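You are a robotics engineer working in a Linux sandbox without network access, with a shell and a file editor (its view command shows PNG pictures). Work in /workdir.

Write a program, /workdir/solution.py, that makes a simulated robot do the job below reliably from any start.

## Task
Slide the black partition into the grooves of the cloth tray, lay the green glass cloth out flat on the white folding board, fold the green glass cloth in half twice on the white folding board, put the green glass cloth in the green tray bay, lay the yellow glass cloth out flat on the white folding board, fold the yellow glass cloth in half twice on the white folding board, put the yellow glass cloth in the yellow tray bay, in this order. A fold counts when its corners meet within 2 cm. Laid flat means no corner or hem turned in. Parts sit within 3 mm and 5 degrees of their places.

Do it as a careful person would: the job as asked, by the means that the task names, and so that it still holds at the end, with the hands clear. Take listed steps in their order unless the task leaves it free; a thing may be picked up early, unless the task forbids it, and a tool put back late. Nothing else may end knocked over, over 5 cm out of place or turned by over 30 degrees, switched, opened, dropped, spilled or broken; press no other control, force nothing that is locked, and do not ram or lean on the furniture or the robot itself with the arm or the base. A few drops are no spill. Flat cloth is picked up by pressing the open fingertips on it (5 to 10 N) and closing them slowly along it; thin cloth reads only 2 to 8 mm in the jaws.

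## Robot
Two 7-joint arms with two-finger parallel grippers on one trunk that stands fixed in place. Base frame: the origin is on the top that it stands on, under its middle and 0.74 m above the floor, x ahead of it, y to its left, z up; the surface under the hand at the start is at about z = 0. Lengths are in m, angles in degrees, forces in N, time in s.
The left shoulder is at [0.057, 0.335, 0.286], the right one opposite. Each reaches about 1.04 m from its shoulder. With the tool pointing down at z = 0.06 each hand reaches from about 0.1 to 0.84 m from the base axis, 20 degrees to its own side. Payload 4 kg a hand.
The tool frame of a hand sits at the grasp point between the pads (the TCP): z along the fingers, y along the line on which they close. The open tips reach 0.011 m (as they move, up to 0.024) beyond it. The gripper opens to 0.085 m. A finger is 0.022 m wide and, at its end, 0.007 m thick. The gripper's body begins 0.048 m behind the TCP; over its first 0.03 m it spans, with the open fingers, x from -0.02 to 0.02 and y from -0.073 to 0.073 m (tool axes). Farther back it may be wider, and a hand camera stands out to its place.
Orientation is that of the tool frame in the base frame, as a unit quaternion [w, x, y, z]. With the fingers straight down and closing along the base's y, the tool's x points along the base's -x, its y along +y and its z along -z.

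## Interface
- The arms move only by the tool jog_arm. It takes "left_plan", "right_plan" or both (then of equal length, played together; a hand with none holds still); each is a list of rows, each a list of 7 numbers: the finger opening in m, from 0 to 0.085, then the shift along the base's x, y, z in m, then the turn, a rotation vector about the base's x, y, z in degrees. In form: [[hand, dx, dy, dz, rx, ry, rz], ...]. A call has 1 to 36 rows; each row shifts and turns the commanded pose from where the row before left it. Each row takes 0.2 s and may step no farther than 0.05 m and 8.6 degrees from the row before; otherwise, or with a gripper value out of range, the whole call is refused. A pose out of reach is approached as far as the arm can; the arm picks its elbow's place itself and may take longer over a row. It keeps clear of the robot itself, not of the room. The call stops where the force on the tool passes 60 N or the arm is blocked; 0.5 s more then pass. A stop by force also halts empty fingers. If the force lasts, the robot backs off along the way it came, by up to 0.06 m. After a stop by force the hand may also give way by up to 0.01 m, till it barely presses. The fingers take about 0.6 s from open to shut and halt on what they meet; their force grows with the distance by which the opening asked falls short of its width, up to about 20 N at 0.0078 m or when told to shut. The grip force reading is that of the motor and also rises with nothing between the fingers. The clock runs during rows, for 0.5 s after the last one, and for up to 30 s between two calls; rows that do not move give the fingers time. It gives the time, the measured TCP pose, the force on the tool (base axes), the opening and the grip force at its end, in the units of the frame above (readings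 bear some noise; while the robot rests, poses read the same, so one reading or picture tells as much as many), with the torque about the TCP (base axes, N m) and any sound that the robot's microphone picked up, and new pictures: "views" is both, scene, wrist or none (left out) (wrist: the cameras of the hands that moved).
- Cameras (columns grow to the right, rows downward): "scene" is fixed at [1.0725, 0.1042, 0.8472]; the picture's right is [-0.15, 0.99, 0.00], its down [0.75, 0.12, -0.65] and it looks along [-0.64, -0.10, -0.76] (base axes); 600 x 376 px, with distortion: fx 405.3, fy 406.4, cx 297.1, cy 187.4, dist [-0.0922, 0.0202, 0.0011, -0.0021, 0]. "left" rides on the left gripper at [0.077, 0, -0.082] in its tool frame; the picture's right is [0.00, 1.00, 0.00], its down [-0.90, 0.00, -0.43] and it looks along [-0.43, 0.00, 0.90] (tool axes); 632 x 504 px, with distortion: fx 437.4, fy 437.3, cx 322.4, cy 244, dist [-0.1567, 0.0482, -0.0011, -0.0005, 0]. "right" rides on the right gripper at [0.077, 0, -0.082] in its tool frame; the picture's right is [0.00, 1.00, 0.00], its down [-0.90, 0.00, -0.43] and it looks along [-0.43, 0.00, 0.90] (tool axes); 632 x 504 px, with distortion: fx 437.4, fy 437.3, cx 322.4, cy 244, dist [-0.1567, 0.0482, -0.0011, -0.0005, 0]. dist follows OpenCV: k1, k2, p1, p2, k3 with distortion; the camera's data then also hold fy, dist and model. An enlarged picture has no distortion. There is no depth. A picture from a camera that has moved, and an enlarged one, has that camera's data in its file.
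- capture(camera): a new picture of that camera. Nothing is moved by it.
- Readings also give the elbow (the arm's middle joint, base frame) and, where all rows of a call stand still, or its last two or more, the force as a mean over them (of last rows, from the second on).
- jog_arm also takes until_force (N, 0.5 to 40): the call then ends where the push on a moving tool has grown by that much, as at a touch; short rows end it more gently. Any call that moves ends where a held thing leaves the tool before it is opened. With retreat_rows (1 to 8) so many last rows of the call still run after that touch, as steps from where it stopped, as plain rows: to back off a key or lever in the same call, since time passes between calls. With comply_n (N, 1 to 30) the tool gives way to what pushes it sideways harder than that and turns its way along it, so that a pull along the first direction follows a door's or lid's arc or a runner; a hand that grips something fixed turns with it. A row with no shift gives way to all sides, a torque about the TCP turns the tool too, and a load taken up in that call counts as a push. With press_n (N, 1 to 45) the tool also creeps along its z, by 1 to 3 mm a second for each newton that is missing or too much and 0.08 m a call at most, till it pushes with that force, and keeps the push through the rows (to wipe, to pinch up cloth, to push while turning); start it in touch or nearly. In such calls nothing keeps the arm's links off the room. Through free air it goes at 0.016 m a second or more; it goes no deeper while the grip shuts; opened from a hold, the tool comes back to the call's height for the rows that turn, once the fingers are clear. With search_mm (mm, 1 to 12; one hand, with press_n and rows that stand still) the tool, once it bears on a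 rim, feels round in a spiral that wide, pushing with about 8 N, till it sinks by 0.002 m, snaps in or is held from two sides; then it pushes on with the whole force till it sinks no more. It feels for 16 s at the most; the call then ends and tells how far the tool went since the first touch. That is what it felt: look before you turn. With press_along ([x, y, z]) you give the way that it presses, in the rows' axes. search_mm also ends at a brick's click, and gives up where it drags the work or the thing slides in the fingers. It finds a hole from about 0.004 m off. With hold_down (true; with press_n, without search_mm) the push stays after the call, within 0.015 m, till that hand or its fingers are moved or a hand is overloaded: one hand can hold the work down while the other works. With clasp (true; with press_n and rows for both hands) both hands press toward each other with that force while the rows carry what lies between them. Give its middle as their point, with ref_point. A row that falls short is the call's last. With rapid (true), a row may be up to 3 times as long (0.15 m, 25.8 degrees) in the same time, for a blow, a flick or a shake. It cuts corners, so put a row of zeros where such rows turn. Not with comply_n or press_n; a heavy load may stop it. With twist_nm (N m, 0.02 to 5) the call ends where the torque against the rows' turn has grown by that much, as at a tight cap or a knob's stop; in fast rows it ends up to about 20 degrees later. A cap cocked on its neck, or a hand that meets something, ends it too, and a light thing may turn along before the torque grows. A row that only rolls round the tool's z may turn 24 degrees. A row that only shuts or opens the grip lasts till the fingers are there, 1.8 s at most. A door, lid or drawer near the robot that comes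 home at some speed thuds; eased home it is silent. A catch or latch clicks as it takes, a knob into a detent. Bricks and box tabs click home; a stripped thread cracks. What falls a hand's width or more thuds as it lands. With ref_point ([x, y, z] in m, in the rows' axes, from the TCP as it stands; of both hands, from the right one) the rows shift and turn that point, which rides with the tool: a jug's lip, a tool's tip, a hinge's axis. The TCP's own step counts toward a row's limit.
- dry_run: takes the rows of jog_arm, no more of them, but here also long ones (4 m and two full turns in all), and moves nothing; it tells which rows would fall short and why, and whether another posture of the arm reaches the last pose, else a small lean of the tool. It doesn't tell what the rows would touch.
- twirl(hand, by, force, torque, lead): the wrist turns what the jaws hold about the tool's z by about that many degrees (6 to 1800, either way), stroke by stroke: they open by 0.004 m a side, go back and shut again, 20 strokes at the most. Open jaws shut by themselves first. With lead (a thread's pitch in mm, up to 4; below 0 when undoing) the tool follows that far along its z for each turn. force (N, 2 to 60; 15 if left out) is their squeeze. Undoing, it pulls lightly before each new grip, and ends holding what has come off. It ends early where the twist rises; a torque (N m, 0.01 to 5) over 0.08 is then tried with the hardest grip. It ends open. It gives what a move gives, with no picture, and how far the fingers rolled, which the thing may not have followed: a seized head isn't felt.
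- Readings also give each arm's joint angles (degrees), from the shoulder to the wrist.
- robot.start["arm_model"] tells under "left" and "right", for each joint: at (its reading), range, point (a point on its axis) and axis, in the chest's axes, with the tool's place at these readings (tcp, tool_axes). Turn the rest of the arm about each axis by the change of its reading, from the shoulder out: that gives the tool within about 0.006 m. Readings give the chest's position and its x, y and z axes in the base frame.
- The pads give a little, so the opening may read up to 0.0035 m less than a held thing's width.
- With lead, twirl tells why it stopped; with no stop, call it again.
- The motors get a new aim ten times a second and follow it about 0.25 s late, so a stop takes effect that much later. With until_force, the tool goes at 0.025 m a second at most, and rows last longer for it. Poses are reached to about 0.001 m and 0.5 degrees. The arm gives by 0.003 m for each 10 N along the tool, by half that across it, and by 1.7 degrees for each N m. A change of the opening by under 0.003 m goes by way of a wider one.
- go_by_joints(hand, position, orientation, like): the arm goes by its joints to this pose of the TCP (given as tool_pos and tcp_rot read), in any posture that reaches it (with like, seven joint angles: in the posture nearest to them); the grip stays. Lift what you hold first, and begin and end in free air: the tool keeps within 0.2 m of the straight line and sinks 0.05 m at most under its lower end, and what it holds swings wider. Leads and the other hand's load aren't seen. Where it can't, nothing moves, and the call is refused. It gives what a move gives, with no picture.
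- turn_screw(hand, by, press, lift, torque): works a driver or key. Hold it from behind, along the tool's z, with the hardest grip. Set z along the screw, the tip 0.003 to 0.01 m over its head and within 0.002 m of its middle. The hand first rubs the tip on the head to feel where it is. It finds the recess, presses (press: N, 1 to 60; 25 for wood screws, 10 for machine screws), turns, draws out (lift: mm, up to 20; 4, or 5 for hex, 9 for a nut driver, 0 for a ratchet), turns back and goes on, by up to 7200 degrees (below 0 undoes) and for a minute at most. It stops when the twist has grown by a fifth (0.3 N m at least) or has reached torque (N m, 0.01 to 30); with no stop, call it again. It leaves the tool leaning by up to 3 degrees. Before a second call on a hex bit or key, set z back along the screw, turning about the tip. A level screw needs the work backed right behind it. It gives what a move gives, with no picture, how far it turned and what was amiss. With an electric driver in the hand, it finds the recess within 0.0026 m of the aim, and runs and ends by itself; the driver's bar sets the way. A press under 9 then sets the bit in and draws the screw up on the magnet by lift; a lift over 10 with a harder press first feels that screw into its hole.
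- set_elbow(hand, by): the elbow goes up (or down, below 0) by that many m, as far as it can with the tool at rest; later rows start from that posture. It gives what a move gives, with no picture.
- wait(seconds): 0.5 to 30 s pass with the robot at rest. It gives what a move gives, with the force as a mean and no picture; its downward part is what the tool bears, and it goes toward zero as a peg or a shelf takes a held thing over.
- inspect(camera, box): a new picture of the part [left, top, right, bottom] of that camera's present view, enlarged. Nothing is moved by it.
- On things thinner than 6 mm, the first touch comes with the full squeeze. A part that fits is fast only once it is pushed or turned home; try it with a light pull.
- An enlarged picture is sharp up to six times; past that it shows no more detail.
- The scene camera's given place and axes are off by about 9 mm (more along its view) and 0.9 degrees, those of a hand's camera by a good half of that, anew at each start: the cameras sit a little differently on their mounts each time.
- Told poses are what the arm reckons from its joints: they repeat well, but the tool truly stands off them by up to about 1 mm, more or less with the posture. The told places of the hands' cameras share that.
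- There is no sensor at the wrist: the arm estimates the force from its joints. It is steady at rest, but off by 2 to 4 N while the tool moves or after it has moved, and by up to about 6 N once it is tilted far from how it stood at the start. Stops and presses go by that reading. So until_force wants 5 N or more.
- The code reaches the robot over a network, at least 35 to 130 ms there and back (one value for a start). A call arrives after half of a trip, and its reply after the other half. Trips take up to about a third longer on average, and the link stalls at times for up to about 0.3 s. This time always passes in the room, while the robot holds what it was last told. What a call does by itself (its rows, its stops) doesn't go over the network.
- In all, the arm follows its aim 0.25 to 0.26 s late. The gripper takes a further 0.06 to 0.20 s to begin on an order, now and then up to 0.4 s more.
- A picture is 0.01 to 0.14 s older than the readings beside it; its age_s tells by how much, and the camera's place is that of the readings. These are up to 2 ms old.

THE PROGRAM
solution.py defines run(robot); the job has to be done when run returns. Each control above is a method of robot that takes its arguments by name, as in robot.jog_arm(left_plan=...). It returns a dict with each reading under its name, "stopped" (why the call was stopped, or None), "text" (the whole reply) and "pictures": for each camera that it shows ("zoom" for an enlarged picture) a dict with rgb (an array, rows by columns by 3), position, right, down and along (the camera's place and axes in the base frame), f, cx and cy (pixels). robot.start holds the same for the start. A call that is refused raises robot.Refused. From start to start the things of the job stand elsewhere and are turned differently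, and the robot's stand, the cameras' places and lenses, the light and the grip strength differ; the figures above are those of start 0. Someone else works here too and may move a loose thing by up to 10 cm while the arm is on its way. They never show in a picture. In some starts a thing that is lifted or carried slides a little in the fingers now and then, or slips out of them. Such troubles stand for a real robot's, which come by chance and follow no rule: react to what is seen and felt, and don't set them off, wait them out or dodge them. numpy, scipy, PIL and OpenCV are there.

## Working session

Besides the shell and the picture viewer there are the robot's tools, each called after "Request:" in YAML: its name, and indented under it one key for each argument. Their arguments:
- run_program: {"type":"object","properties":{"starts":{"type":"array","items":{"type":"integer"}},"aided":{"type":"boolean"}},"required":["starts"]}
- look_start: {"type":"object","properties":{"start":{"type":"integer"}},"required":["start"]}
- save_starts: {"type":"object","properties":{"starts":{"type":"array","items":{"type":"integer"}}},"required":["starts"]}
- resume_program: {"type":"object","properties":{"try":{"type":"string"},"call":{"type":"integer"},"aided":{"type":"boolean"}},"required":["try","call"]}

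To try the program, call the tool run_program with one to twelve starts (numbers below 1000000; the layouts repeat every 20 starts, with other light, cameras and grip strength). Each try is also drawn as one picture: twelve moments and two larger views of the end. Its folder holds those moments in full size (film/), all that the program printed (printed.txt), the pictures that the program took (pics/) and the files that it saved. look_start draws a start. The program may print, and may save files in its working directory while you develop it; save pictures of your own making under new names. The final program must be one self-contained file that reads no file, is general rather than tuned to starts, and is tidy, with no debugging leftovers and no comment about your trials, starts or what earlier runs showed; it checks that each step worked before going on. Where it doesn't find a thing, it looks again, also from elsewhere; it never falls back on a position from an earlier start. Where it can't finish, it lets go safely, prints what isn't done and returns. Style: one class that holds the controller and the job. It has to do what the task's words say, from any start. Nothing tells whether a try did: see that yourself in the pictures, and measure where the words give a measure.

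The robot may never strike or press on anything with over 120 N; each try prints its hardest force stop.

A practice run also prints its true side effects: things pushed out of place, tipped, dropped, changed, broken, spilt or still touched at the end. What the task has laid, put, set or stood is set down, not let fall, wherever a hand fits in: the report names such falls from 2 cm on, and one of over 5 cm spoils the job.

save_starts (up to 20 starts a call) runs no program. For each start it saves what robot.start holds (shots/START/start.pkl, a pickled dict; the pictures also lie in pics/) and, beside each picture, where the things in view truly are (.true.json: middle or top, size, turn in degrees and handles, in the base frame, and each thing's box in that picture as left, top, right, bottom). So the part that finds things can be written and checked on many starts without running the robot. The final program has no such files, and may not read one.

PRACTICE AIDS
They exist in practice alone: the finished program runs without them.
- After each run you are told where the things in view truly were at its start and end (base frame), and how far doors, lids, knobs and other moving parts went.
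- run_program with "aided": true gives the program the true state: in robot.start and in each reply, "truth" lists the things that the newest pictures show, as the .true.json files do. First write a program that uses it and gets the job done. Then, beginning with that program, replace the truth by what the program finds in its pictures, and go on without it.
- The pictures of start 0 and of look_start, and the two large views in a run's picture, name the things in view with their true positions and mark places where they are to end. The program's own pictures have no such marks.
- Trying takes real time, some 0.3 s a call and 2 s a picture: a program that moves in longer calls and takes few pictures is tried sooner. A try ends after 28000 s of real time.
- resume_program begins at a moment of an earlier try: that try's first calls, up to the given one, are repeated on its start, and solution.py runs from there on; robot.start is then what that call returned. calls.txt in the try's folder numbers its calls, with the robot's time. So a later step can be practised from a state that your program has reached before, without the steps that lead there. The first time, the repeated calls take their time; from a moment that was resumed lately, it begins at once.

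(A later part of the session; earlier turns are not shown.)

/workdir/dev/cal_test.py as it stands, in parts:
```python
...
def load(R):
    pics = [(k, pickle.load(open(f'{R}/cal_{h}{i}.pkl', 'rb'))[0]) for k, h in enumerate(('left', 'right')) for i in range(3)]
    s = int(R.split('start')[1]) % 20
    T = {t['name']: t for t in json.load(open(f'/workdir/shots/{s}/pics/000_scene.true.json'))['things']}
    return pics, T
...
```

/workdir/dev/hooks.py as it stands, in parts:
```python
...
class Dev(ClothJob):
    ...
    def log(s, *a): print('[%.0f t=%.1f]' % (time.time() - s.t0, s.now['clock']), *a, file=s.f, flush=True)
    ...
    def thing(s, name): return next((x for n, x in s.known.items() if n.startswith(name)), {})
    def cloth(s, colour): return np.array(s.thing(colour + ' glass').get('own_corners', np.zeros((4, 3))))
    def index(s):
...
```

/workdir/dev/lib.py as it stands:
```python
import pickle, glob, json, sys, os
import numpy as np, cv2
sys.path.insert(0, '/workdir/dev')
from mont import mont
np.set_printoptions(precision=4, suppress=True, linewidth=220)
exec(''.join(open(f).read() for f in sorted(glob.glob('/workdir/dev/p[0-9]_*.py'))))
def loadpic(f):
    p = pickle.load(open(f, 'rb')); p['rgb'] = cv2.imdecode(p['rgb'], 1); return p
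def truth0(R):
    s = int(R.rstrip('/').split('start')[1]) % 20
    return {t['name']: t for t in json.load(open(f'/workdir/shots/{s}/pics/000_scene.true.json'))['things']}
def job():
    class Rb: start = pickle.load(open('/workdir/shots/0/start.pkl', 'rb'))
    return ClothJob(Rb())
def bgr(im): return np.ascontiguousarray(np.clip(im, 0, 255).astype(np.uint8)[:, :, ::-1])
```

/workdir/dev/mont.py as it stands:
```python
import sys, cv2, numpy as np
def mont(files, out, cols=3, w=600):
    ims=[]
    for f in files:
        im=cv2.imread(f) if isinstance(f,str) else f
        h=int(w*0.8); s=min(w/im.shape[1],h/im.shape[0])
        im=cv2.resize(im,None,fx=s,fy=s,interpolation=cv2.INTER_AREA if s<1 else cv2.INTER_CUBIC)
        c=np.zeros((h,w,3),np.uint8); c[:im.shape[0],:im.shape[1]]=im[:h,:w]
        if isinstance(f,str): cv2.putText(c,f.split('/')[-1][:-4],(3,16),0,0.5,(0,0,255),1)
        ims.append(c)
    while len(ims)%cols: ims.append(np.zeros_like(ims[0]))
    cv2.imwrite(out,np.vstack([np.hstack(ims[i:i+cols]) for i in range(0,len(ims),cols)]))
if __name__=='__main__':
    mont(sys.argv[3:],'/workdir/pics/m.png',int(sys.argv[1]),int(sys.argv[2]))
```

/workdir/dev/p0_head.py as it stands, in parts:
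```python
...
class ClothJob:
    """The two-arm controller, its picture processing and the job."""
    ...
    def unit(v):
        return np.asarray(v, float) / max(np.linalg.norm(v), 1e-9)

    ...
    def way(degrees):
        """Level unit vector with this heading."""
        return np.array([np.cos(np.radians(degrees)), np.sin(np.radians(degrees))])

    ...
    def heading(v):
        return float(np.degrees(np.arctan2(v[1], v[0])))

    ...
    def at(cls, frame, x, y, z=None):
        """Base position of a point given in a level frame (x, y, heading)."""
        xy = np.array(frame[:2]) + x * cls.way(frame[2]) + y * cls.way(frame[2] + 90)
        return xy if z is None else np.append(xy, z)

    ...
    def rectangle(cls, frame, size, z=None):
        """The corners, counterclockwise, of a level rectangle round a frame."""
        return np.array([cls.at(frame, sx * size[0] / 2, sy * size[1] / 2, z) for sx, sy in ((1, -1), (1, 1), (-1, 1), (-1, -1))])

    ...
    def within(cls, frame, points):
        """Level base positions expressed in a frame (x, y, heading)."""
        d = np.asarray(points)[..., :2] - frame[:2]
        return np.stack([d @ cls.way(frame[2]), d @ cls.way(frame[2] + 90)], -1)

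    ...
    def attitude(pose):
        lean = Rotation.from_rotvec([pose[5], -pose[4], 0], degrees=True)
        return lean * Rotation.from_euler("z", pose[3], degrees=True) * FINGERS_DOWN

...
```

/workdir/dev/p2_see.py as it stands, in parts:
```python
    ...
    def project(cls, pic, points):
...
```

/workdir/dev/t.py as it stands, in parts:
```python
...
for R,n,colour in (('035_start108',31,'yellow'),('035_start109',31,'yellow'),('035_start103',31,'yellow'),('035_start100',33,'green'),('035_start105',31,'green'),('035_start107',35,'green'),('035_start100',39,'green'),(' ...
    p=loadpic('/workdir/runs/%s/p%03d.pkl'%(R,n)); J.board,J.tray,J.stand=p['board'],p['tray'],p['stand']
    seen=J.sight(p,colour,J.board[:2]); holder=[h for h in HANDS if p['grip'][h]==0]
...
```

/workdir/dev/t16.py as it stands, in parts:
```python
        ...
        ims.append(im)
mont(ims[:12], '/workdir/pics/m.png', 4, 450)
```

```bash
cd /workdir/dev; cat > /tmp/tq.py <<'E'
from lib import *
import re, ast
def parse(l):
    out = {}
    for m in re.finditer(r"\('(l|r)', (\[[^\]]*\]), 'F', (\[[^\]]*\]), 'o', ([\d.\-e]+), 'T', (\[[^\]]*\])", l):
        out[m.group(1)] = (np.array(ast.literal_eval(m.group(2))), np.array(ast.literal_eval(m.group(3))), float(m.group(4)), np.array(ast.literal_eval(m.group(5))))
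    return out
rows=[]
for R in sorted(glob.glob('/workdir/runs/054_start*')+glob.glob('/workdir/runs/048_start*')):
    L = [l for l in open(R + '/log.txt')]
    for k, l in enumerate(L):
        if 'SAY pinch' not in l and 'SAY MISS' not in l: continue
        js = [j for j in range(k) if '  jog' in L[j]][-6:]
        if "'press_n': 7.5" not in L[js[2]] or any(set(parse(L[j])) != set(parse(L[js[2]])) for j in js[1:]): continue
        for h in parse(L[js[2]]):
            a, b, e = parse(L[js[1]])[h], parse(L[js[2]])[h], parse(L[js[5]])[h]
            y = ClothJob.way(a[0][3] + 90); d = (b[0][:2] - a[0][:2]); 
            if np.linalg.norm(d) < 0.01: continue
            inw = ClothJob.unit(d); ax = np.array([-inw[1], inw[0], 0])   # z x inward
            Y = lambda p: ClothJob.attitude(p).apply([0, 1, 0]) * np.sign(y @ inw)
            rows.append((e[2] * 1000, a[3] @ ax, b[3] @ ax, b[1][:2] @ inw - a[1][:2] @ inw, np.degrees(Y(a[0])[2]), np.degrees(Y(b[0])[2]), b[1][2], b[2] * 1000, (b[0][2]-a[0][2])*1000))
A = np.array(rows)
np.set_printoptions(precision=2, suppress=True, linewidth=200)
print('open T0 T1 dFin tilt0 tilt1 Fz gath dz')
for lo, hi in ((-1, .7), (.7, 1.55), (1.55, 2.6), (2.6, 3.7), (3.7, 20)):
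    s = A[(A[:, 0] > lo) & (A[:, 0] <= hi)]; print(lo, hi, len(s), s.mean(0), s.std(0))
E
PYTHONPATH=. python3 /tmp/tq.py; grep -n "t=39[0-9]\|t=4[01]" /workdir/runs/054_start312/log.txt | cut -c1-420 | tail -22; grep -n " 39[0-9]\.\| 40[0-9]\." /workdir/runs/054_start312/calls.txt | cut -c1-150 | head -20
```

```text
312:[1234 t=395.7] odds [ 138 -114] [141 111] 0.6
313:[1234 t=395.7] odds [-134  137] [-137 -136] 0.94
314:[1234 t=395.7] odds [-137 -136] [ 138 -114] 0.97
315:[1234 t=395.7] odds [141 111] [-134  137] 0.87
316:[1239 t=400.8]   jog 18 {'rapid': True} ('l', [0.433, 0.211, 0.083, 226.156, -0.195, 0.166], 'F', [1.0, -1.1, -0.7], 'o', 0.0524, 'T', [0.15, 0.24, -0.02], 'j', [47, 35, 43, 115, -35, 42, -28], 'el', [0.23, 0.15, 0.63]) ('r', [0.43, -0.002, 0.083, -226.773, 0.347, 0.225], 'F', [1.8, -2.4, -0.6], 'o', 0.0517, 'T', [0.3, 0.29, -0.06], 'j', [52, 39, 17, 95, -14, 46, -75], 'el', [0.23, -0.12, 0.61])
317:[1240 t=400.8]   pic 66 left
318:[1240 t=400.8] agreement left 0.98
319:[1240 t=400.8] TAG hover 66
320:[1242 t=400.8]   pic 67 right
321:[1242 t=400.8] agreement right 0.97
322:[1242 t=400.8] TAG hover 67
323:[1244 t=402.3]   jog 3 {} ('l', [0.432, 0.212, 0.029, 226.156, 0.105, 0.045], 'F', [1.1, -1.2, -0.6], 'o', 0.0524, 'T', [0.22, 0.15, 0.1], 'j', [42, 41, 35, 118, -43, 34, -22], 'el', [0.27, 0.15, 0.6]) ('r', [0.43, -0.002, 0.028, -226.668, -0.256, -0.014], 'F', [0.0, -1.8, -1.1], 'o', 0.0517, 'T', [0.36, -0.04, -0.04], 'j', [50, 45, 15, 96, -16, 40, -73], 'el', [0.26, -0.1, 0.58])
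324:[1252 t=404.6]   jog 9 {'press_n': 7.5} ('l', [0.445, 0.2, 0.031, 226.412, -0.09, 0.211], 'F', [-0.1, 1.1, 9.5], 'o', 0.0144, 'T', [0.11, 0.51, 0.16], 'j', [43, 42, 36, 114, -41, 36, -25], 'el', [0.27, 0.14, 0.59]) ('r', [0.444, 0.011, 0.031, -226.773, -0.045, -0.105], 'F', [-0.5, -4.0, 9.4], 'o', 0.0148, 'T', [0.23, 0.17, -0.18], 'j', [50, 47, 15, 92, -16, 43, -74], 'el', [0.26, -0.09, 0.57])
325:[1255 t=405.4]   jog 1 {} ('l', [0.445, 0.199, 0.031, 226.307, -0.045, 0.105], 'F', [1.2, 0.7, 1.7], 'o', 0.0141, 'T', [-0.06, 0.18, 0.05], 'j', [43, 42, 36, 115, -41, 36, -25], 'el', [0.27, 0.14, 0.6]) ('r', [0.444, 0.011, 0.031, -226.773, -0.105, 0.045], 'F', [0.0, -3.0, 3.3], 'o', 0.0148, 'T', [0.4, 0.07, -0.15], 'j', [50, 47, 15, 92, -16, 43, -74], 'el', [0.26, -0.09, 0.57])
326:[1279 t=411.0]   jog 1 {} ('l', [0.445, 0.199, 0.031, 226.307, 0.512, -0.031], 'F', [0.3, 0.7, 0.4], 'o', 0.0029, 'T', [-0.06, 0.0, -0.01], 'j', [43, 41, 36, 115, -42, 35, -25], 'el', [0.27, 0.14, 0.6]) ('r', [0.445, 0.011, 0.031, -226.924, -0.06, 0.151], 'F', [0.8, -2.7, 2.5], 'o', 0.0008, 'T', [0.41, 0.08, -0.06], 'j', [50, 46, 15, 92, -16, 42, -74], 'el', [0.26, -0.1, 0.57])
327:[1284 t=412.1] NOTE ['stopped in row 2 (right hand): the held thing left the tool; the commanded pose is now the measured one']
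328:[1284 t=412.1]   jog 2 {} ('l', [0.445, 0.2, 0.045, 226.307, 0.512, -0.031], 'F', [1.7, -1.5, -0.6], 'o', 0.0029, 'T', [0.22, 0.32, 0.03], 'j', [44, 40, 37, 115, -40, 37, -26], 'el', [0.26, 0.14, 0.6]) ('r', [0.445, 0.011, 0.043, -226.773, -0.105, 0.045], 'F', [1.8, -2.0, -1.1], 'o', 0.0004, 'T', [0.33, 0.33, -0.06], 'j', [51, 45, 15, 92, -16, 44, -74], 'el', [0.26, -0.1, 0.58])
329:[1284 t=412.1] SAY MISS l2.9 r0.4
330:[1289 t=413.0]   jog 2 {} ('l', [0.46, 0.188, 0.034, 226.352, 0.148, -6.172], 'F', [1.0, -1.2, 0.0], 'o', 0.0029, 'T', [0.13, 0.31, 0.17], 'j', [36, 41, 31, 113, -46, 37, -19], 'el', [0.29, 0.17, 0.6]) ('r', [0.459, 0.022, 0.034, -226.864, 0.176, 6.173], 'F', [1.8, -2.7, -1.9], 'o', 0.0004, 'T', [0.38, 0.17, -0.13], 'j', [45, 46, 11, 93, -20, 39, -69], 'el', [0.28, -0.12, 0.58])
331:[1299 t=415.2]   jog 8 {'press_n': 6.0} ('l', [0.422, 0.222, 0.029, 226.352, 0.028, -6.472], 'F', [1.3, -2.7, -0.5], 'o', 0.0564, 'T', [0.1, 0.22, -0.09], 'j', [31, 38, 28, 122, -49, 31, -11], 'el', [0.29, 0.2, 0.61]) ('r', [0.422, -0.011, 0.026, -226.864, 0.267, 6.383], 'F', [1.2, 1.0, 1.2], 'o', 0.0568, 'T', [0.37, 0.3, -0.04], 'j', [44, 42, 9, 104, -21, 31, -66], 'el', [0.27, -0.13, 0.59])
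332:[1304 t=416.5]   jog 3 {} ('l', [0.422, 0.223, 0.092, 226.503, 0.202, -6.28], 'F', [1.9, -0.1, -0.5], 'o', 0.0564, 'T', [0.14, 0.23, -0.11], 'j', [37, 30, 36, 119, -38, 40, -21], 'el', [0.23, 0.2, 0.65]) ('r', [0.422, -0.012, 0.088, -226.864, 0.221, 6.278], 'F', [0.4, -1.1, -1.1], 'o', 0.056, 'T', [0.29, 0.03, -0.09], 'j', [46, 36, 12, 102, -18, 40, -69], 'el', [0.24, -0.15, 0.63])
333:[1305 t=416.5]   pic 68 scene
208:208 391.4 s jog_arm
209:209 392.3 s jog_arm
210:210 392.4 s capture
211:211 395.7 s jog_arm
212:212 395.8 s capture
213:213 400.8 s jog_arm
214:214 400.8 s capture
215:215 400.9 s capture
216:216 402.3 s jog_arm
217:217 404.6 s jog_arm
218:218 405.4 s jog_armTraceback (most recent call last):
  File "/tmp/tq.py", line 1, in <module>
    from lib import *
  File "/workdir/dev/lib.py", line 2, in <module>
    import numpy as np, cv2
ModuleNotFoundError: No module named 'cv2'
```

```bash
cd /workdir/dev; PYTHONPATH=.:$PYTHONPATH python3 /tmp/tq.py
```

```text
open T0 T1 dFin tilt0 tilt1 Fz gath dz
-1 0.7 42 [ 0.04  0.04  0.07 -2.56  0.6   0.24  8.84 14.89  2.62] [0.12 0.21 0.29 1.28 1.02 0.95 2.08 1.19 2.54]
0.7 1.55 15 [ 1.26  0.11  0.04 -2.7   0.18 -0.12  8.16 14.97  2.  ] [0.14 0.22 0.21 1.21 0.43 0.52 0.75 0.89 0.89]
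1.55 2.6 151 [ 2.22 -0.01  0.03 -2.43  0.31 -0.02  9.06 15.12  2.19] [0.2  0.19 0.21 1.25 0.89 0.86 1.54 0.99 0.83]
2.6 3.7 78 [ 3.04  0.02  0.02 -2.57  0.13 -0.11  8.87 14.95  2.28] [0.28 0.21 0.2  1.2  0.7  0.74 1.13 1.05 0.7 ]
3.7 20 19 [ 5.12 -0.03  0.03 -2.53  0.22  0.04  8.89 15.04  2.47] [1.45 0.15 0.17 0.78 0.61 0.61 0.97 0.95 0.75]
```

```bash
cd /workdir/dev; cat >> /tmp/tq.py <<'E'
for col in (4,5):
  print('by tilt', col)
  for lo, hi in ((-9, -1), (-1, -.5), (-.5, -.25), (-.25, 0), (0, .25), (.25, .5), (.5, 1), (1, 2), (2, 19)):
    s = A[(A[:, col] > lo) & (A[:, col] <= hi)]; print(lo, hi, len(s), (s[:, 0] < .7).sum(), ((s[:, 0] >= .7) & (s[:, 0] < 1.55)).sum())
E
PYTHONPATH=.:$PYTHONPATH python3 /tmp/tq.py | tail -22; python3 - <<'E'
import pickle,numpy as np
r=pickle.load(open('/tmp/pinches054.pkl','rb')); print(len(r))
E
```

```text
2.6 3.7 78 [ 3.04  0.02  0.02 -2.57  0.13 -0.11  8.87 14.95  2.28] [0.28 0.21 0.2  1.2  0.7  0.74 1.13 1.05 0.7 ]
3.7 20 19 [ 5.12 -0.03  0.03 -2.53  0.22  0.04  8.89 15.04  2.47] [1.45 0.15 0.17 0.78 0.61 0.61 0.97 0.95 0.75]
by tilt 4
-9 -1 0 0 0
-1 -0.5 1 1 0
-0.5 -0.25 14 2 1
-0.25 0 116 11 4
0 0.25 109 12 6
0.25 0.5 16 1 1
0.5 1 15 4 2
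1 2 17 6 1
2 19 17 5 0
by tilt 5
-9 -1 1 0 0
-1 -0.5 54 5 3
-0.5 -0.25 77 9 6
-0.25 0 73 7 1
0 0.25 48 9 2
0.25 0.5 16 3 1
0.5 1 15 3 1
1 2 8 2 1
2 19 13 4 0
397
```

```bash
cd /workdir/dev; cat lib.py | head -40; cat > /tmp/mv.py <<'E'
from lib import *
rows = pickle.load(open('/tmp/pinches054.pkl', 'rb'))
rows = [r for r in rows if r['force'] < 8.5 and r['o'] < 0.0007 and r['two']]
tiles = []
for r in rows[:36]:
    pic = loadpic('/workdir/runs/%s/p%03d.pkl' % (r['run'], r['pic']))
    p0 = r['p0']; inw = ClothJob.unit(r['pose'][:2] - p0[:2]); fr = np.array([*p0[:2], ClothJob.heading(inw)])
    g = np.stack(np.meshgrid(np.arange(-0.075, 0.075, 0.0006), np.arange(0.06, -0.06, -0.0006)), -1)
    P = ClothJob.at(fr, g[..., :1], g[..., 1:]); P = np.concatenate([P, np.full_like(P[..., :1], 0.0065)], -1)
    im = cv2.remap(pic['rgb'], ClothJob.project(pic, P), None, cv2.INTER_LINEAR)
    f = im.astype(np.float32); f = np.clip((f - f.mean()) * 1.8 + 128, 0, 255); im = f.astype(np.uint8).copy()
    px = lambda x, y: (int((x + 0.075) / 0.0006), int((0.06 - y) / 0.0006))
    for x0, x1 in ((-0.033, -0.026), (0.026, 0.033)): cv2.rectangle(im, px(x0, 0.011), px(x1, -0.011), (255, 0, 0), 1)
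    for t in pic['truth'] or []:
        if 'own_corners' in t:
            for c in t['own_corners']: cv2.circle(im, px(*ClothJob.within(fr, np.array(c))), 3, (255, 0, 255), -1)
    Y = ClothJob.attitude(p0).apply([0, 1, 0]); Y = Y * np.sign(Y[:2] @ inw)
    cv2.putText(im, '%s %d %s t%.1f' % (r['run'][9:], r['t'], r['h'], np.degrees(Y[2])), (3, 14), 0, 0.5, (0, 0, 255), 1); tiles.append(im)
while len(tiles) % 6: tiles.append(np.zeros_like(tiles[0]))
cv2.imwrite('/workdir/pics/m.png', np.vstack([np.hstack(tiles[i:i + 6]) for i in range(0, len(tiles), 6)])[..., ::-1])
E
PYTHONPATH=.:$PYTHONPATH python3 /tmp/mv.py
```

```text
import pickle, glob, json, sys, os
import numpy as np, cv2
sys.path.insert(0, '/workdir/dev')
from mont import mont
np.set_printoptions(precision=4, suppress=True, linewidth=220)
exec(''.join(open(f).read() for f in sorted(glob.glob('/workdir/dev/p[0-9]_*.py'))))
def loadpic(f):
    p = pickle.load(open(f, 'rb')); p['rgb'] = cv2.imdecode(p['rgb'], 1); return p
def truth0(R):
    s = int(R.rstrip('/').split('start')[1]) % 20
    return {t['name']: t for t in json.load(open(f'/workdir/shots/{s}/pics/000_scene.true.json'))['things']}
def job():
    class Rb: start = pickle.load(open('/workdir/shots/0/start.pkl', 'rb'))
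    return ClothJob(Rb())
def bgr(im): return np.ascontiguousarray(np.clip(im, 0, 255).astype(np.uint8)[:, :, ::-1])
```

View /workdir/pics/m.png

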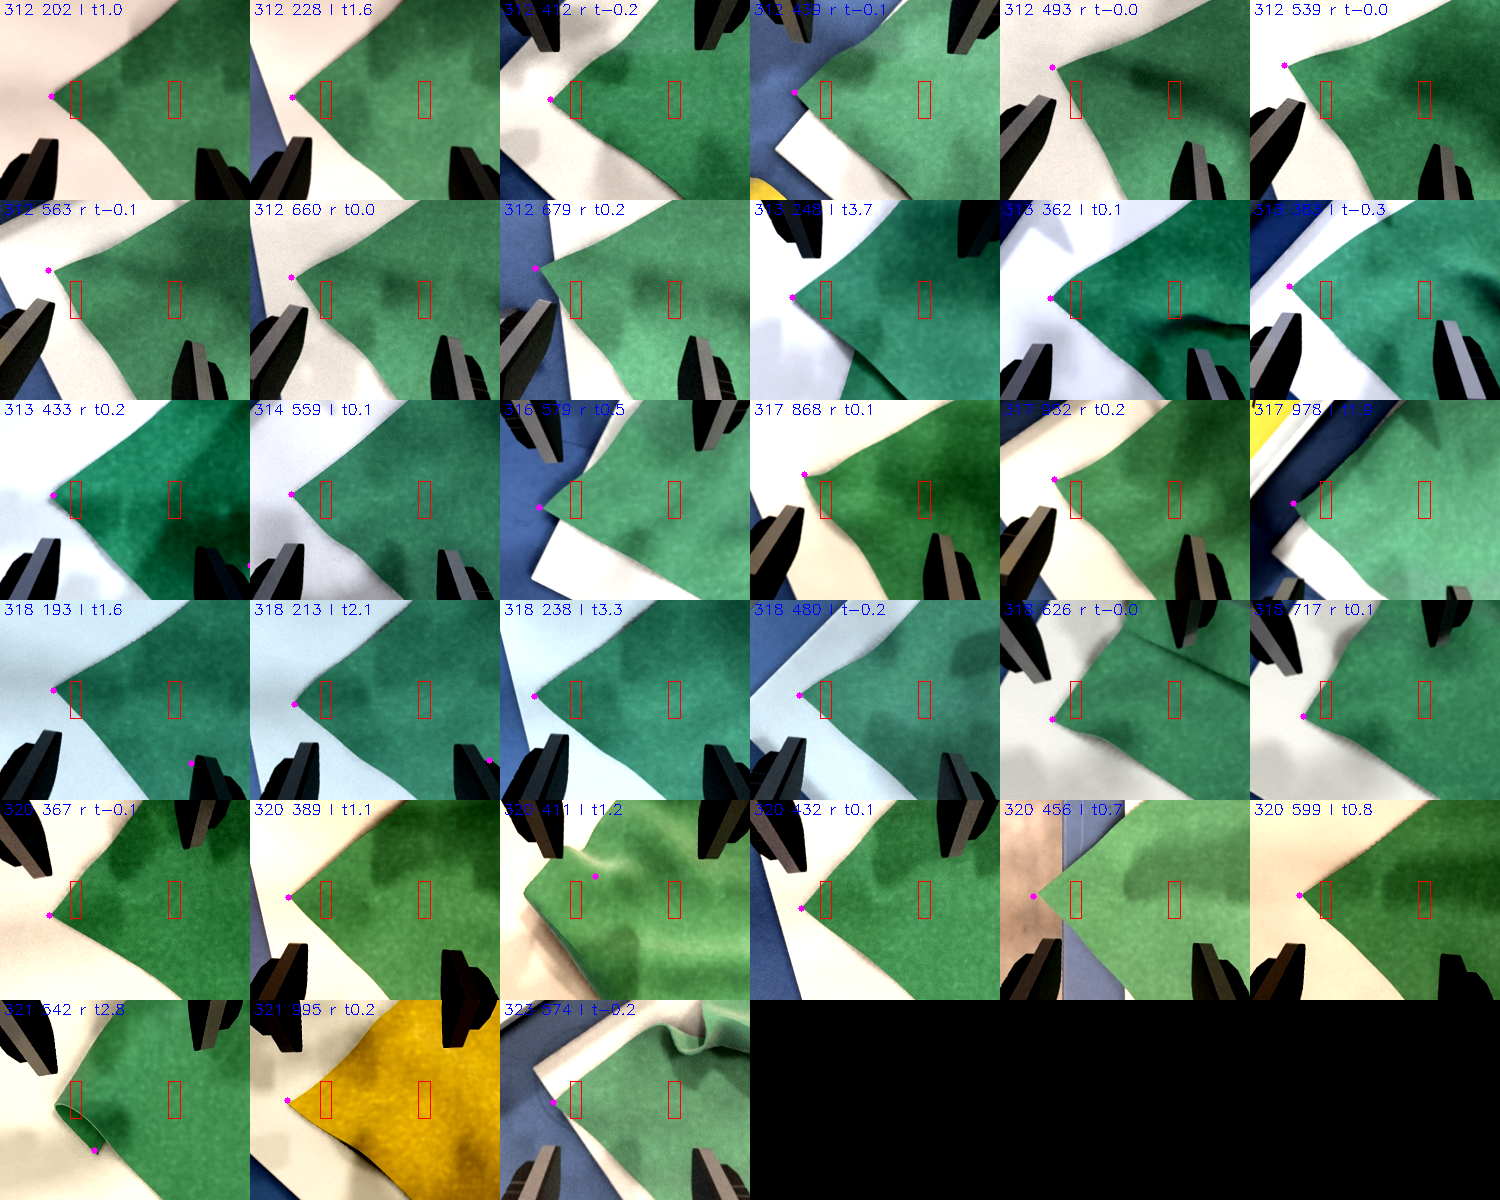

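```bash
cd /workdir/dev; cat p3_part.py; awk '{t=$2; sub(/t=/,"",t); sub(/\]/,"",t); if (t+0>=60 && t+0<=192) print}' /workdir/runs/054_start319/log.txt | sed "s/'T'.*'el', [^)]*//" | cut -c1-210
```

```text
    # ---------------------------------------------------------------- the partition

    @classmethod
    def plate_edges(cls, pic, centre, turn):
        """The partition's outline as this picture shows it; turn gives its axes (thickness, length, height)."""
        normal, along, up = turn.as_matrix().T
        facing = np.sign((pic["position"] - centre) @ normal) * normal * PARTITION[0] / 2
        edges = []
        for out, reach, run in ((up, 2, along), (-up, 2, along), (along, 1, up), (-along, 1, up)):
            middle = centre + out * PARTITION[reach] / 2
            middle = middle - facing * np.sign((pic["position"] - middle) @ out)
            half = run * PARTITION[3 - reach] / 2
            edges.append((middle - half, middle + half, out, "black"))
        return edges

    def fit_plate(self, pictures, frame, z, standing):
        """The partition near this frame and height: its frame, how far it is tilted from lying flat, and how well it fits."""
        def model(x):
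            turn = Rotation.from_euler("yxz", [x[4], x[5], x[2]], degrees=True)
            return [(pic, self.plate_edges(pic, x[[0, 1, 3]], turn)) for pic in pictures]

        spread = np.array([0.03, 0.03, 10, *((1e-5, 1e-3, 1e-3) if standing else (0.01, 20, 5))])
        x, share = self.fit(model, [*frame, z, 0 if standing else 90, 0], spread, (0.02, 0.008, 0.003))
        return SimpleNamespace(frame=x[:3], tilt=np.hypot(x[4] - 90, x[5]), standing=standing, share=share)

    def face_views(self, frame):
        """Two pictures of the partition's face."""
        yaw = min(self.yaws("left", frame[2]), key=lambda y: abs(y - 170))
        return [self.view("left", self.at(frame, 0, y), 0.26, yaw, slant) for y, slant in ((0.03, 28), (-0.03, 20))]

    def measure_plate(self, guess):
        """The partition, standing or lying, if closer views show it near this frame."""
        views, plates = self.face_views(guess), []
        for z, standing in ((PARTITION[2] / 2 + min(self.walls_round(guess), TRAY_FLOOR), True), (0.008, False)):
            near = [frame for pic in views for frame in self.dark_patches(pic, z) if np.linalg.norm(frame[:2] - guess[:2]) < 0.06]
            plates.append(self.fit_plate(views, (near + [guess])[0], z, standing))
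        best = max(plates, key=lambda plate: plate.share + 0.1 * plate.standing)
        return best if best.share > (0.6 if best.standing else 0.85) or self.in_grooves(best) else None

    def find_partition(self):
        """Looks for the partition at the board's near edge, then all over the table."""
        def finder(pic):
            return next(filter(None, map(self.measure_plate, self.dark_patches(pic, PARTITION[2] / 3)[:2])), None)

        return finder(self.view("left", self.at(self.board, -BOARD[0] / 2, 0), 0.38, 180, 17)) or self.search(finder, "partition")

    def still_stands(self, pic, frame):
        """Whether the picture shows the partition's top edge where it was measured."""
        across = np.linspace(-0.004, 0.004, 17)
        strip = [[self.at(frame, x, y, PARTITION[2]) for x in across] for y in np.linspace(-0.05, 0.05, 60)]
        profile = np.median(cv2.remap(pic["rgb"].astype(np.float32), self.project(pic, strip), None, cv2.INTER_LINEAR), axis=0)
        return np.abs(profile[3:] - profile[:-3]).sum(1).max() > 14

    def walls_round(self, frame):
        """The height of the tray's walls if this place lies within them."""
        return TRAY[2] if np.all(np.abs(self.within(self.tray, frame)) < np.array(TRAY[:2]) / 2) else 0.0

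    def close_on_plate(self, centre):
        """Shuts the left hand on the partition's top edge and notes how it sits in the tool frame."""
        self.set_grip(["left"], 0.0, 4)
        tool = self.where("left")
        self.load["left"] = SimpleNamespace(cloth=False, centre=self.attitude(tool).inv().apply(centre - tool[:3]) * [1, 0, 1],
                                            turn=FINGERS_DOWN.inv() * Rotation.from_euler("z", -90, degrees=True))
        return self.holds("left")

    def take_standing(self, frame):
        """Draws the standing partition up out of its stand."""
        yaw = min(self.yaws("left", frame[2] + 90), key=lambda y: abs(y - 90))
        self.grip["left"] = 0.05
        return (self.travel({"left": self.pose(self.at(frame, 0.03, 0, 0.12), yaw)}, rest=2)
                and self.still_stands(self.picture("left"), frame)
                and self.move({"left": [self.pose(self.at(frame, 0, 0, 0.092), yaw)]}, rest=1)
                and self.move({"left": [self.pose(self.at(frame, 0, 0, 0.053), yaw)]}, until_force=8)
                and self.close_on_plate(self.at(frame, 0, 0, PARTITION[2] / 2))
                and self.lift(["left"], 0.032 + self.walls_round(frame), step=0.012))

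    def take_lying(self, plate):
        """Picks the lying partition up by its long edges and hands it to the left hand; a tilted one is first laid flat."""
        yaw = min(self.yaws("right", plate.frame[2] + 90), key=lambda y: abs(y + 90))
        place, self.grip["right"] = plate.frame[:2] - 0.06 * self.way(yaw), 0.074
        above, down = (self.by_tips("right", np.append(place, z), yaw, way=self.way(yaw)) for z in (0.04 + self.walls_round(plate.frame), -0.005))
        if not self.travel({"right": above}):
            return False
        self.move({"right": [down]}, step=0.005, until_force=6)
        self.lift(["right"], 0.0035 - GIVE * min(self.force("right")[2], 0))
        self.set_grip(["right"], 0.0, 3)
        self.load["right"] = SimpleNamespace(cloth=False)
        if not (0.04 < self.now["right_opening"] < 0.064 and self.lift(["right"], 0.025 + self.walls_round(plate.frame), step=0.012)):
            return False
        if plate.tilt > 8 or self.now["right_opening"] < 0.055:
            self.move({"right": [self.pose(self.at(self.board, 0, 0.06, self.where("right")[2]), self.board[2] - 90)]}, step=0.03)
            return False
        centre, sideways = self.at(self.board, 0, 0, 0.065), self.way(self.board[2] + 90)
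        giving, taking = self.pose(centre, self.board[2], 45 * sideways), self.pose(centre, self.board[2] + 180, -45 * sideways)
        giving[:3] -= self.attitude(giving).apply([-0.06, 0, self.tip_length(PARTITION[2]) - PARTITION[0] / 2])
        self.grip["left"] = 0.04
        if not (self.move({"right": [giving]}, step=0.03) and self.travel({"left": self.backed(taking, 0.075)})
                and self.holds("right") and self.move({"left": [self.backed(taking, 0.023)]}, until_force=10)
                and self.close_on_plate(centre)):
            return False
        self.set_grip(["right"], OPEN)
        self.load["right"] = None
        self.move({"right": [self.backed(giving, 0.06)]}, step=0.02)
        self.park()
        return self.move({"left": [self.pose(centre + 0.025 * UP, self.board[2] + 180)]}, step=0.02)

    def backed(self, pose, by):
        """This pose, drawn back along the fingers."""
        return pose - np.append(by * self.attitude(pose).apply(UP), np.zeros(3))

    def check_hold(self):
        """Shows the held partition to the right camera and notes how it sits in the fingers now."""
        hold = self.load["left"]
        if not self.move({"left": [self.pose(self.at(self.board, 0.0, 0.03, 0.095), self.board[2] + 90)]}, step=0.035):
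            return False
        tool, attitude = self.where("left"), self.attitude(self.where("left"))
        centre, turn = tool[:3] + attitude.apply(hold.centre), attitude * hold.turn
        self.grip["right"] = OPEN
        watch = self.pose((0, 0, 0), self.board[2] - 5, 28 * self.way(self.board[2]))
        watch[:3] = self.at(self.board, -0.26, 0.0, 0.25) - self.attitude(watch).apply(CAMERA)
        self.travel({"right": watch}, rest=2)
        pic = self.picture("right")
        self.park()

        along, normal, up = turn.apply([0, 1, 0]), turn.apply([1, 0, 0]), attitude.apply(-UP)

        def model(x):
            edges = self.plate_edges(pic, centre + x[0] * along + x[1] * up + x[3] * normal, turn * Rotation.from_euler("x", x[2], degrees=True))
            return [(pic, [(a + x[4] * out, b + x[4] * out, out, kind) for a, b, out, kind in edges])]

        x, share = self.fit(model, np.zeros(5), np.array([0.02, 0.02, 15, 0.004, 0.003]), (0.02, 0.008, 0.003))
        slid, sunk, hold.tipped = x[:3] * (np.abs(x[:3]) > (0.0015, 0.004, 1)) * (share > 0.6)
        hold.centre = hold.centre + attitude.inv().apply(slid * along + sunk * up)
        hold.turn = hold.turn * Rotation.from_euler("x", hold.tipped, degrees=True)
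        return self.holds("left")

    def over_grooves(self, bottom, shift=0.0):
        """The pose of the left hand that holds the partition in line with the grooves, its lower edge at this height."""
        frame, hold = np.array([*self.tray[:2], self.wrap(self.tray[2], 180)]), self.load["left"]
        attitude = Rotation.from_euler("z", frame[2], degrees=True) * hold.turn.inv()
        return self.as_pose(self.at(frame, 0, shift, bottom + PARTITION[2] / 2) - attitude.apply(hold.centre), attitude, 90)

    def slide_in(self, shift):
        """Lowers the held partition into the grooves; tells whether it went home."""
        self.follow_tray()
        self.lift(["left"], 0.02)
        if not self.move({"left": [self.over_grooves(TRAY[2] + 0.015)]}, step=0.035, rest=2):
            return False
        tray = self.fit_tray(self.picture("left"), self.tray)
        if tray is None or not self.holds("left"):
            return False
        if np.linalg.norm(tray[:2] - self.tray[:2]) > 0.0015 or abs(tray[2] - self.tray[2]) > 0.6:
            self.tray = tray
        self.move({"left": [self.over_grooves(TRAY[2] + 0.004, shift)]}, step=0.02, rest=1)
        self.move({"left": [self.over_grooves(TRAY_FLOOR - 0.003, shift)]}, step=0.005, until_force=10)
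        short = self.where("left")[2] - self.over_grooves(TRAY_FLOOR)[2]
        if short > 0.008 and self.holds("left"):
            self.lift(["left"], TRAY[2] + 0.02 - short, step=0.015)
        return short <= 0.008

    def in_grooves(self, plate):
        return (plate.standing and plate.share > 0.52 and np.all(np.abs(self.within(self.tray, plate.frame)) < (0.004, 0.008))
                and abs(self.wrap(plate.frame[2] - self.tray[2], 180)) < 3)

    def sits_in_grooves(self):
        return self.in_grooves(self.fit_plate(self.face_views(self.tray), self.tray, TRAY_FLOOR + PARTITION[2] / 2, True))

    def fit_partition(self):
        """One go at bringing the partition from wherever it is into the grooves; tells whether it is seen sitting there."""
        self.follow_tray()
        plate = self.find_partition()
        if self.in_grooves(plate):
            return True
        if plate.standing and self.stand is None and not self.walls_round(plate.frame):
            self.stand = plate.frame
        if not (self.take_standing(plate.frame) if plate.standing else self.take_lying(plate)):
            return False
        shift = 0.0
        for go in range(5):
            if not self.check_hold():
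                break
            shift -= 0.001 * np.sign(self.load["left"].tipped) * (go > 0)       # away from the end that met the wall
            if self.slide_in(shift):
                self.let_go(["left"], 0.03)
                if self.sits_in_grooves():
                    return True
                self.park()
                self.follow_tray()
                return self.sits_in_grooves()
        return False

    def set_plate_down(self, hand):
        """Lowers the partition, if this hand still has it, onto the board and lets go."""
        if self.holds(hand):
            here = self.where(hand)
            self.move({hand: [self.pose(self.at(self.board, 0, 0.03, max(here[2], 0.06)), here[3])]}, step=0.03)
            self.lift([hand], -self.where(hand)[2], step=0.005, until_force=6)
            self.lift([hand], 0.001)
        self.let_go([hand], min(self.now[hand + "_opening"] + 0.025, OPEN))

[131 t=62.6]   jog 9 {'rapid': True} ('l', [0.326, 0.163, 0.178, 180.229, -0.115, 0.344], 'F', [-0.7, 2.4, -0.7], 'o', 0.0851, )
[132 t=62.6]   pic 21 left
[133 t=64.1]   jog 4 {'rapid': True} ('l', [0.283, 0.103, 0.178, 180.229, 0.229, -0.114], 'F', [1.8, 0.5, -0.9], 'o', 0.0851, )
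[135 t=64.1]   pic 22 left
[135 t=64.1] fit [ 0.2695  0.1305 -0.0299  0.03    0.      0.    ] 0.86
[135 t=64.1] fit [ 0.2509  0.1308  0.1177  0.0043 59.3243 -0.0547] 0.25
[135 t=64.1] SAY plate [ 0.2695  0.1305 -0.0299] standing 0.86 [0.27, 0.13, 0.03]
[138 t=67.5]   jog 10 {'rapid': True} ('l', [0.299, 0.13, 0.119, 89.676, -0.162, 0.0], 'F', [-0.5, -1.2, 0.4], 'o', 0.0504, )
[139 t=67.5]   pic 23 left
[140 t=68.7]   jog 2 {} ('l', [0.27, 0.13, 0.093, 89.676, 0.0, 0.162], 'F', [0.5, 2.2, -1.1], 'o', 0.0504, )
[142 t=70.9]   jog 1 {'until_force': 8} ('l', [0.27, 0.131, 0.052, 90.324, -0.162, -0.0], 'F', [-2.0, -0.8, 0.6], 'o', 0.0504, )
[145 t=72.9]   jog 4 {} ('l', [0.27, 0.131, 0.052, 90.324, 0.0, 0.0], 'F', [-1.7, -0.4, 1.1], 'o', 0.0029, )
[146 t=74.2]   jog 3 {} ('l', [0.27, 0.131, 0.085, 90.324, 0.0, 0.0], 'F', [1.3, 0.3, -0.5], 'o', 0.0029, )
[149 t=76.2]   jog 7 {} ('l', [0.485, 0.134, 0.095, 90.324, -0.324, -0.001], 'F', [-2.6, 1.5, -0.8], 'o', 0.0015, )
[151 t=77.3] NOTE ['stopped in row 3 (left hand): the held thing left the tool; the commanded pose is now the measured one']
[151 t=77.3]   jog 10 {'rapid': True} ('r', [0.356, -0.342, 0.252, -76.997, 4.047, -0.436], 'F', [-0.3, 0.0, -1.4], 'o', 0.0851, )
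[153 t=80.7]   jog 14 {} ('r', [0.332, 0.097, 0.214, -4.959, 27.904, -0.05], 'F', [-0.7, -1.2, -0.1], 'o', 0.0851, )
[156 t=80.7]   pic 24 right
[158 t=83.8]   jog 8 {'rapid': True} ('r', [0.361, -0.42, 0.26, -90.081, -0.324, 0.0], 'F', [-1.4, -1.4, -0.9], 'o', 0.0851, )
[158 t=83.8] fit [ 0.0001 -0.0001 46.8042 -0.     -0.    ] 0.07
[158 t=83.8] SAY partition False [0.453, 0.133, 0.007]
[160 t=85.1]   jog 2 {} ('l', [0.484, 0.134, 0.095, 90.324, -0.081, -0.081], 'F', [0.2, 0.4, 1.1], 'o', 0.0249, )
[161 t=86.3]   jog 3 {} ('l', [0.485, 0.133, 0.165, 90.162, 0.0, 0.0], 'F', [-0.6, -0.4, -0.8], 'o', 0.0249, )
[162 t=86.3]   pic 25 scene
[162 t=86.3] fit [ 0.4695  0.4147 -0.0207] 0.92
[164 t=89.1]   jog 8 {'rapid': True} ('l', [0.351, 0.104, 0.298, 180.344, 0.0, -0.115], 'F', [-0.4, 1.3, -0.3], 'o', 0.0851, )
[166 t=89.1]   pic 26 left
[168 t=90.9]   jog 5 {'rapid': True} ('l', [0.502, 0.163, 0.178, 179.656, -0.23, -0.343], 'F', [-1.8, 0.6, 1.0], 'o', 0.0851, )
[169 t=90.9]   pic 27 left
[170 t=92.5]   jog 4 {'rapid': True} ('l', [0.459, 0.102, 0.178, 180.115, 0.114, 0.458], 'F', [0.5, 0.1, 0.8], 'o', 0.0851, )
[171 t=92.5]   pic 28 left
[172 t=92.5] fit [ 0.4573  0.1345  0.2923  0.03    0.     -0.    ] 0.19
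[172 t=92.5] fit [ 0.4522  0.1335  0.2297  0.006  89.4874  0.1057] 1.0
[172 t=92.5] SAY plate [0.4522 0.1335 0.2297] tilt 1 1.0 [0.453, 0.133, 0.007]
[175 t=97.5]   jog 12 {'rapid': True} ('l', [0.359, 0.42, 0.261, 90.162, -0.081, 0.243], 'F', [-1.7, 0.1, -0.1], 'o', 0.0851, )
[179 t=100.1] NOTE ["stopped in row 10 (right hand): the force on the tool changed by as much as was asked; the commanded pose now lies on the row's line, as far along as the tool got"]
[179 t=100.1]   jog 10 {'until_force': 6} ('r', [0.452, 0.194, 0.02, -89.838, 0.0, -0.162], 'F', [-1.0, -0.8, 0.3], 'o', 0.0744, )
[179 t=101.0]   jog 1 {} ('r', [0.451, 0.193, 0.023, -89.838, -0.081, -0.243], 'F', [-0.1, -0.5, -1.6], 'o', 0.0744, )
[181 t=102.6]   jog 3 {} ('r', [0.452, 0.193, 0.024, -89.838, -0.162, 0.162], 'F', [-0.1, -0.2, 0.9], 'o', 0.0601, )
[182 t=103.8]   jog 3 {} ('r', [0.451, 0.193, 0.048, -89.838, -0.162, 0.162], 'F', [-0.5, -1.0, -1.8], 'o', 0.0601, )
[188 t=107.8]   jog 17 {} ('r', [0.426, 0.092, 0.077, -0.248, 0.333, 45.133], 'F', [-2.9, 0.3, -2.2], 'o', 0.0601, )
[191 t=110.8]   jog 12 {'rapid': True} ('l', [0.485, 0.157, 0.117, 180.124, 0.167, -45.178], 'F', [1.0, 1.1, 1.0], 'o', 0.0396, )
[196 t=113.5]   jog 2 {'until_force': 10} ('l', [0.485, 0.121, 0.081, 179.752, -0.332, -44.666], 'F', [1.5, 0.7, 1.8], 'o', 0.0396, )
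[199 t=115.5]   jog 4 {} ('l', [0.484, 0.121, 0.081, 179.256, -0.291, -44.815], 'F', [-0.3, -0.1, 2.4], 'o', 0.0033, )
[201 t=116.9]   jog 2 {} ('r', [0.425, 0.093, 0.077, 0.124, 0.069, 44.922], 'F', [-3.4, 1.9, -1.5], 'o', 0.0851, )
[204 t=118.3]   jog 4 {} ('r', [0.426, 0.05, 0.119, 0.124, 0.069, 44.922], 'F', [-2.7, 0.4, -2.4], 'o', 0.0851, )
[208 t=121.9]   jog 11 {'rapid': True} ('r', [0.36, -0.42, 0.259, -89.838, 0.243, 0.081], 'F', [-1.0, -0.1, 0.0], 'o', 0.0851, )
[210 t=123.7]   jog 6 {} ('l', [0.485, 0.105, 0.09, 179.885, 0.229, -0.229], 'F', [0.2, 1.8, -2.5], 'o', 0.0029, )
[214 t=126.7]   jog 12 {} ('l', [0.484, 0.134, 0.095, 90.162, 0.162, 0.0], 'F', [0.2, 1.2, 0.2], 'o', 0.0029, )
[218 t=130.2]   jog 10 {'rapid': True} ('r', [0.331, 0.097, 0.215, -4.841, 27.914, 0.21], 'F', [-1.5, -0.9, -0.2], 'o', 0.0851, )
[219 t=130.2]   pic 29 right
[222 t=132.8]   jog 8 {'rapid': True} ('r', [0.359, -0.42, 0.259, -90.324, -0.162, 0.163], 'F', [-0.8, 0.2, -0.5], 'o', 0.0851, )
[222 t=132.8] fit [-0.0043  0.0039 -0.9681 -0.0007 -0.0014] 0.96
[224 t=132.8]   pic 30 scene
[224 t=132.8] fit [ 0.4695  0.4147 -0.0169] 0.92
[226 t=134.2]   jog 1 {} ('l', [0.485, 0.134, 0.115, 90.324, 0.0, 0.0], 'F', [0.8, -0.2, -1.9], 'o', 0.0029, )
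[230 t=137.0]   jog 11 {} ('l', [0.47, 0.42, 0.105, 89.676, 0.079, -0.568], 'F', [0.1, -2.5, 3.8], 'o', 0.0029, )
[231 t=137.0]   pic 31 left
[232 t=137.0] fit [0.4688 0.4149 0.0197] 1.0
[233 t=138.3]   jog 2 {} ('l', [0.469, 0.42, 0.094, 90.162, 0.081, 0.243], 'F', [-0.8, 0.1, 3.9], 'o', 0.0029, )
[236 t=140.3] NOTE ["stopped in row 6 (left hand): the force on the tool changed by as much as was asked; the commanded pose now lies on the row's line, as far along as the tool got"]
[236 t=140.3]   jog 8 {'until_force': 10} ('l', [0.469, 0.419, 0.075, 90.162, 0.161, 0.486], 'F', [-1.1, 0.6, 0.8], 'o', 0.0029, )
[237 t=141.5]   jog 3 {} ('l', [0.47, 0.419, 0.114, 90.162, 0.243, 0.406], 'F', [-0.5, 0.2, -0.8], 'o', 0.0029, )
[237 t=141.5] SAY slid False 0.0029
[241 t=144.0]   jog 9 {} ('l', [0.485, 0.134, 0.094, 89.838, -0.486, 0.001], 'F', [0.4, 1.4, -0.3], 'o', 0.0029, )
[244 t=146.7]   jog 10 {'rapid': True} ('r', [0.33, 0.098, 0.213, -4.964, 28.264, -0.067], 'F', [-2.0, -2.6, -0.4], 'o', 0.0851, )
[245 t=146.7]   pic 32 right
[248 t=149.2]   jog 8 {'rapid': True} ('r', [0.361, -0.42, 0.259, -89.838, -0.001, 0.648], 'F', [-0.2, -0.9, -0.4], 'o', 0.0851, )
[248 t=149.2] fit [ -0.0013  -0.0082 -14.0914   0.      -0.0012] 0.31
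[249 t=149.2]   pic 33 scene
[250 t=149.2] fit [ 0.4695  0.4146 -0.02  ] 0.92
[251 t=150.5]   jog 1 {} ('l', [0.484, 0.134, 0.115, 89.838, -0.405, 0.082], 'F', [-0.6, 0.2, -0.5], 'o', 0.0029, )
[254 t=153.3]   jog 11 {} ('l', [0.47, 0.419, 0.104, 90.081, 0.0, 0.0], 'F', [-0.3, -0.9, -1.7], 'o', 0.0029, )
[255 t=153.3]   pic 34 left
[255 t=153.3] fit [0.4692 0.4148 0.0266] 1.0
[257 t=154.7]   jog 2 {} ('l', [0.47, 0.42, 0.093, 90.081, 0.0, 0.0], 'F', [-0.3, 0.8, 0.8], 'o', 0.0029, )
[260 t=156.6] NOTE ["stopped in row 6 (left hand): the force on the tool changed by as much as was asked; the commanded pose now lies on the row's line, as far along as the tool got"]
[260 t=156.6]   jog 8 {'until_force': 10} ('l', [0.47, 0.419, 0.075, 89.676, -0.0, -0.162], 'F', [1.4, -0.6, 1.2], 'o', 0.0029, )
[262 t=157.8]   jog 3 {} ('l', [0.47, 0.419, 0.114, 89.676, 0.162, -0.0], 'F', [-0.9, 2.5, -2.8], 'o', 0.0029, )
[262 t=157.8] SAY slid False 0.0029
[265 t=160.5]   jog 9 {} ('l', [0.484, 0.134, 0.094, 90.162, 0.162, 0.0], 'F', [-0.2, 1.3, -1.0], 'o', 0.0029, )
[268 t=163.1]   jog 10 {'rapid': True} ('r', [0.331, 0.098, 0.213, -4.841, 27.905, -0.022], 'F', [-1.6, -1.9, -1.1], 'o', 0.0851, )
[270 t=163.1]   pic 35 right
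[274 t=166.2]   jog 8 {'rapid': True} ('r', [0.36, -0.42, 0.261, -90.0, 0.243, -0.243], 'F', [-0.9, 0.9, -0.2], 'o', 0.0851, )
[275 t=166.2] fit [ -0.0012  -0.0081 -13.2421   0.      -0.0012] 0.32
[277 t=166.2]   pic 36 scene
[277 t=166.2] fit [ 0.4695  0.4146 -0.0189] 0.92
[279 t=167.5]   jog 1 {} ('l', [0.484, 0.134, 0.114, 90.162, 0.162, 0.0], 'F', [1.9, -0.6, -0.9], 'o', 0.0029, )
[283 t=170.3]   jog 11 {} ('l', [0.47, 0.42, 0.104, 90.081, -0.324, 0.162], 'F', [1.8, 0.9, -2.6], 'o', 0.0029, )
[284 t=170.3]   pic 37 left
[285 t=170.3] fit [ 0.4692  0.415  -0.0049] 1.0
[286 t=171.7]   jog 2 {} ('l', [0.469, 0.419, 0.094, 90.162, -0.081, -0.243], 'F', [-0.1, 1.4, -0.2], 'o', 0.0029, )
[290 t=173.6] NOTE ["stopped in row 6 (left hand): the force on the tool changed by as much as was asked; the commanded pose now lies on the row's line, as far along as the tool got"]
[290 t=173.6]   jog 8 {'until_force': 10} ('l', [0.47, 0.42, 0.075, 89.676, -0.001, -0.486], 'F', [-1.3, 0.3, 2.3], 'o', 0.0029, )
[292 t=174.8]   jog 3 {} ('l', [0.47, 0.42, 0.113, 89.676, 0.162, -0.0], 'F', [-0.8, 0.2, -2.5], 'o', 0.0029, )
[292 t=174.8] SAY slid False 0.0029
[296 t=177.2]   jog 9 {} ('l', [0.485, 0.133, 0.095, 89.676, 0.243, -0.082], 'F', [0.8, 0.3, -1.8], 'o', 0.0029, )
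[300 t=180.5]   jog 10 {'rapid': True} ('r', [0.331, 0.098, 0.214, -5.2, 28.04, -0.114], 'F', [-2.1, -0.2, -1.5], 'o', 0.0851, )
[302 t=180.5]   pic 38 right
[306 t=183.1]   jog 8 {'rapid': True} ('r', [0.36, -0.42, 0.259, -89.595, 0.16, 0.486], 'F', [-0.8, 0.0, -1.1], 'o', 0.0851, )
[306 t=183.1] fit [ -0.0011  -0.0077 -12.545    0.      -0.0013] 0.34
[308 t=183.1]   pic 39 scene
[308 t=183.1] fit [ 0.4695  0.4146 -0.0189] 0.92
[310 t=184.5]   jog 1 {} ('l', [0.486, 0.133, 0.116, 90.162, -0.081, -0.081], 'F', [0.4, 1.1, -1.8], 'o', 0.0029, )
[313 t=187.3]   jog 11 {} ('l', [0.469, 0.42, 0.103, 89.838, 0.0, 0.0], 'F', [-1.4, -0.3, 0.6], 'o', 0.0, )
[315 t=187.3]   pic 40 left
[315 t=187.3] fit [0.4691 0.4151 0.0263] 1.0
[315 t=187.3] SAY slid False 0.0
[316 t=188.5] NOTE ['stopped in row 1 (left hand): the held thing left the tool; the commanded pose is now the measured one']
[316 t=188.5]   jog 9 {} ('l', [0.469, 0.419, 0.103, 89.838, 0.0, 0.0], 'F', [0.0, 0.4, -0.4], 'o', 0.0, )
[316 t=188.5] SAY partition False [0.47, 0.369, 0.055]
[317 t=189.9]   jog 2 {} ('l', [0.469, 0.42, 0.103, 89.838, 0.0, 0.0], 'F', [0.3, -0.6, -0.5], 'o', 0.0249, )
[319 t=191.1]   jog 3 {} ('l', [0.469, 0.42, 0.173, 89.919, 0.081, 0.081], 'F', [0.4, 1.6, -1.0], 'o', 0.0249, )
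[319 t=191.1]   pic 41 scene
[320 t=191.1] fit [ 0.4696  0.4146 -0.0215] 0.78
```

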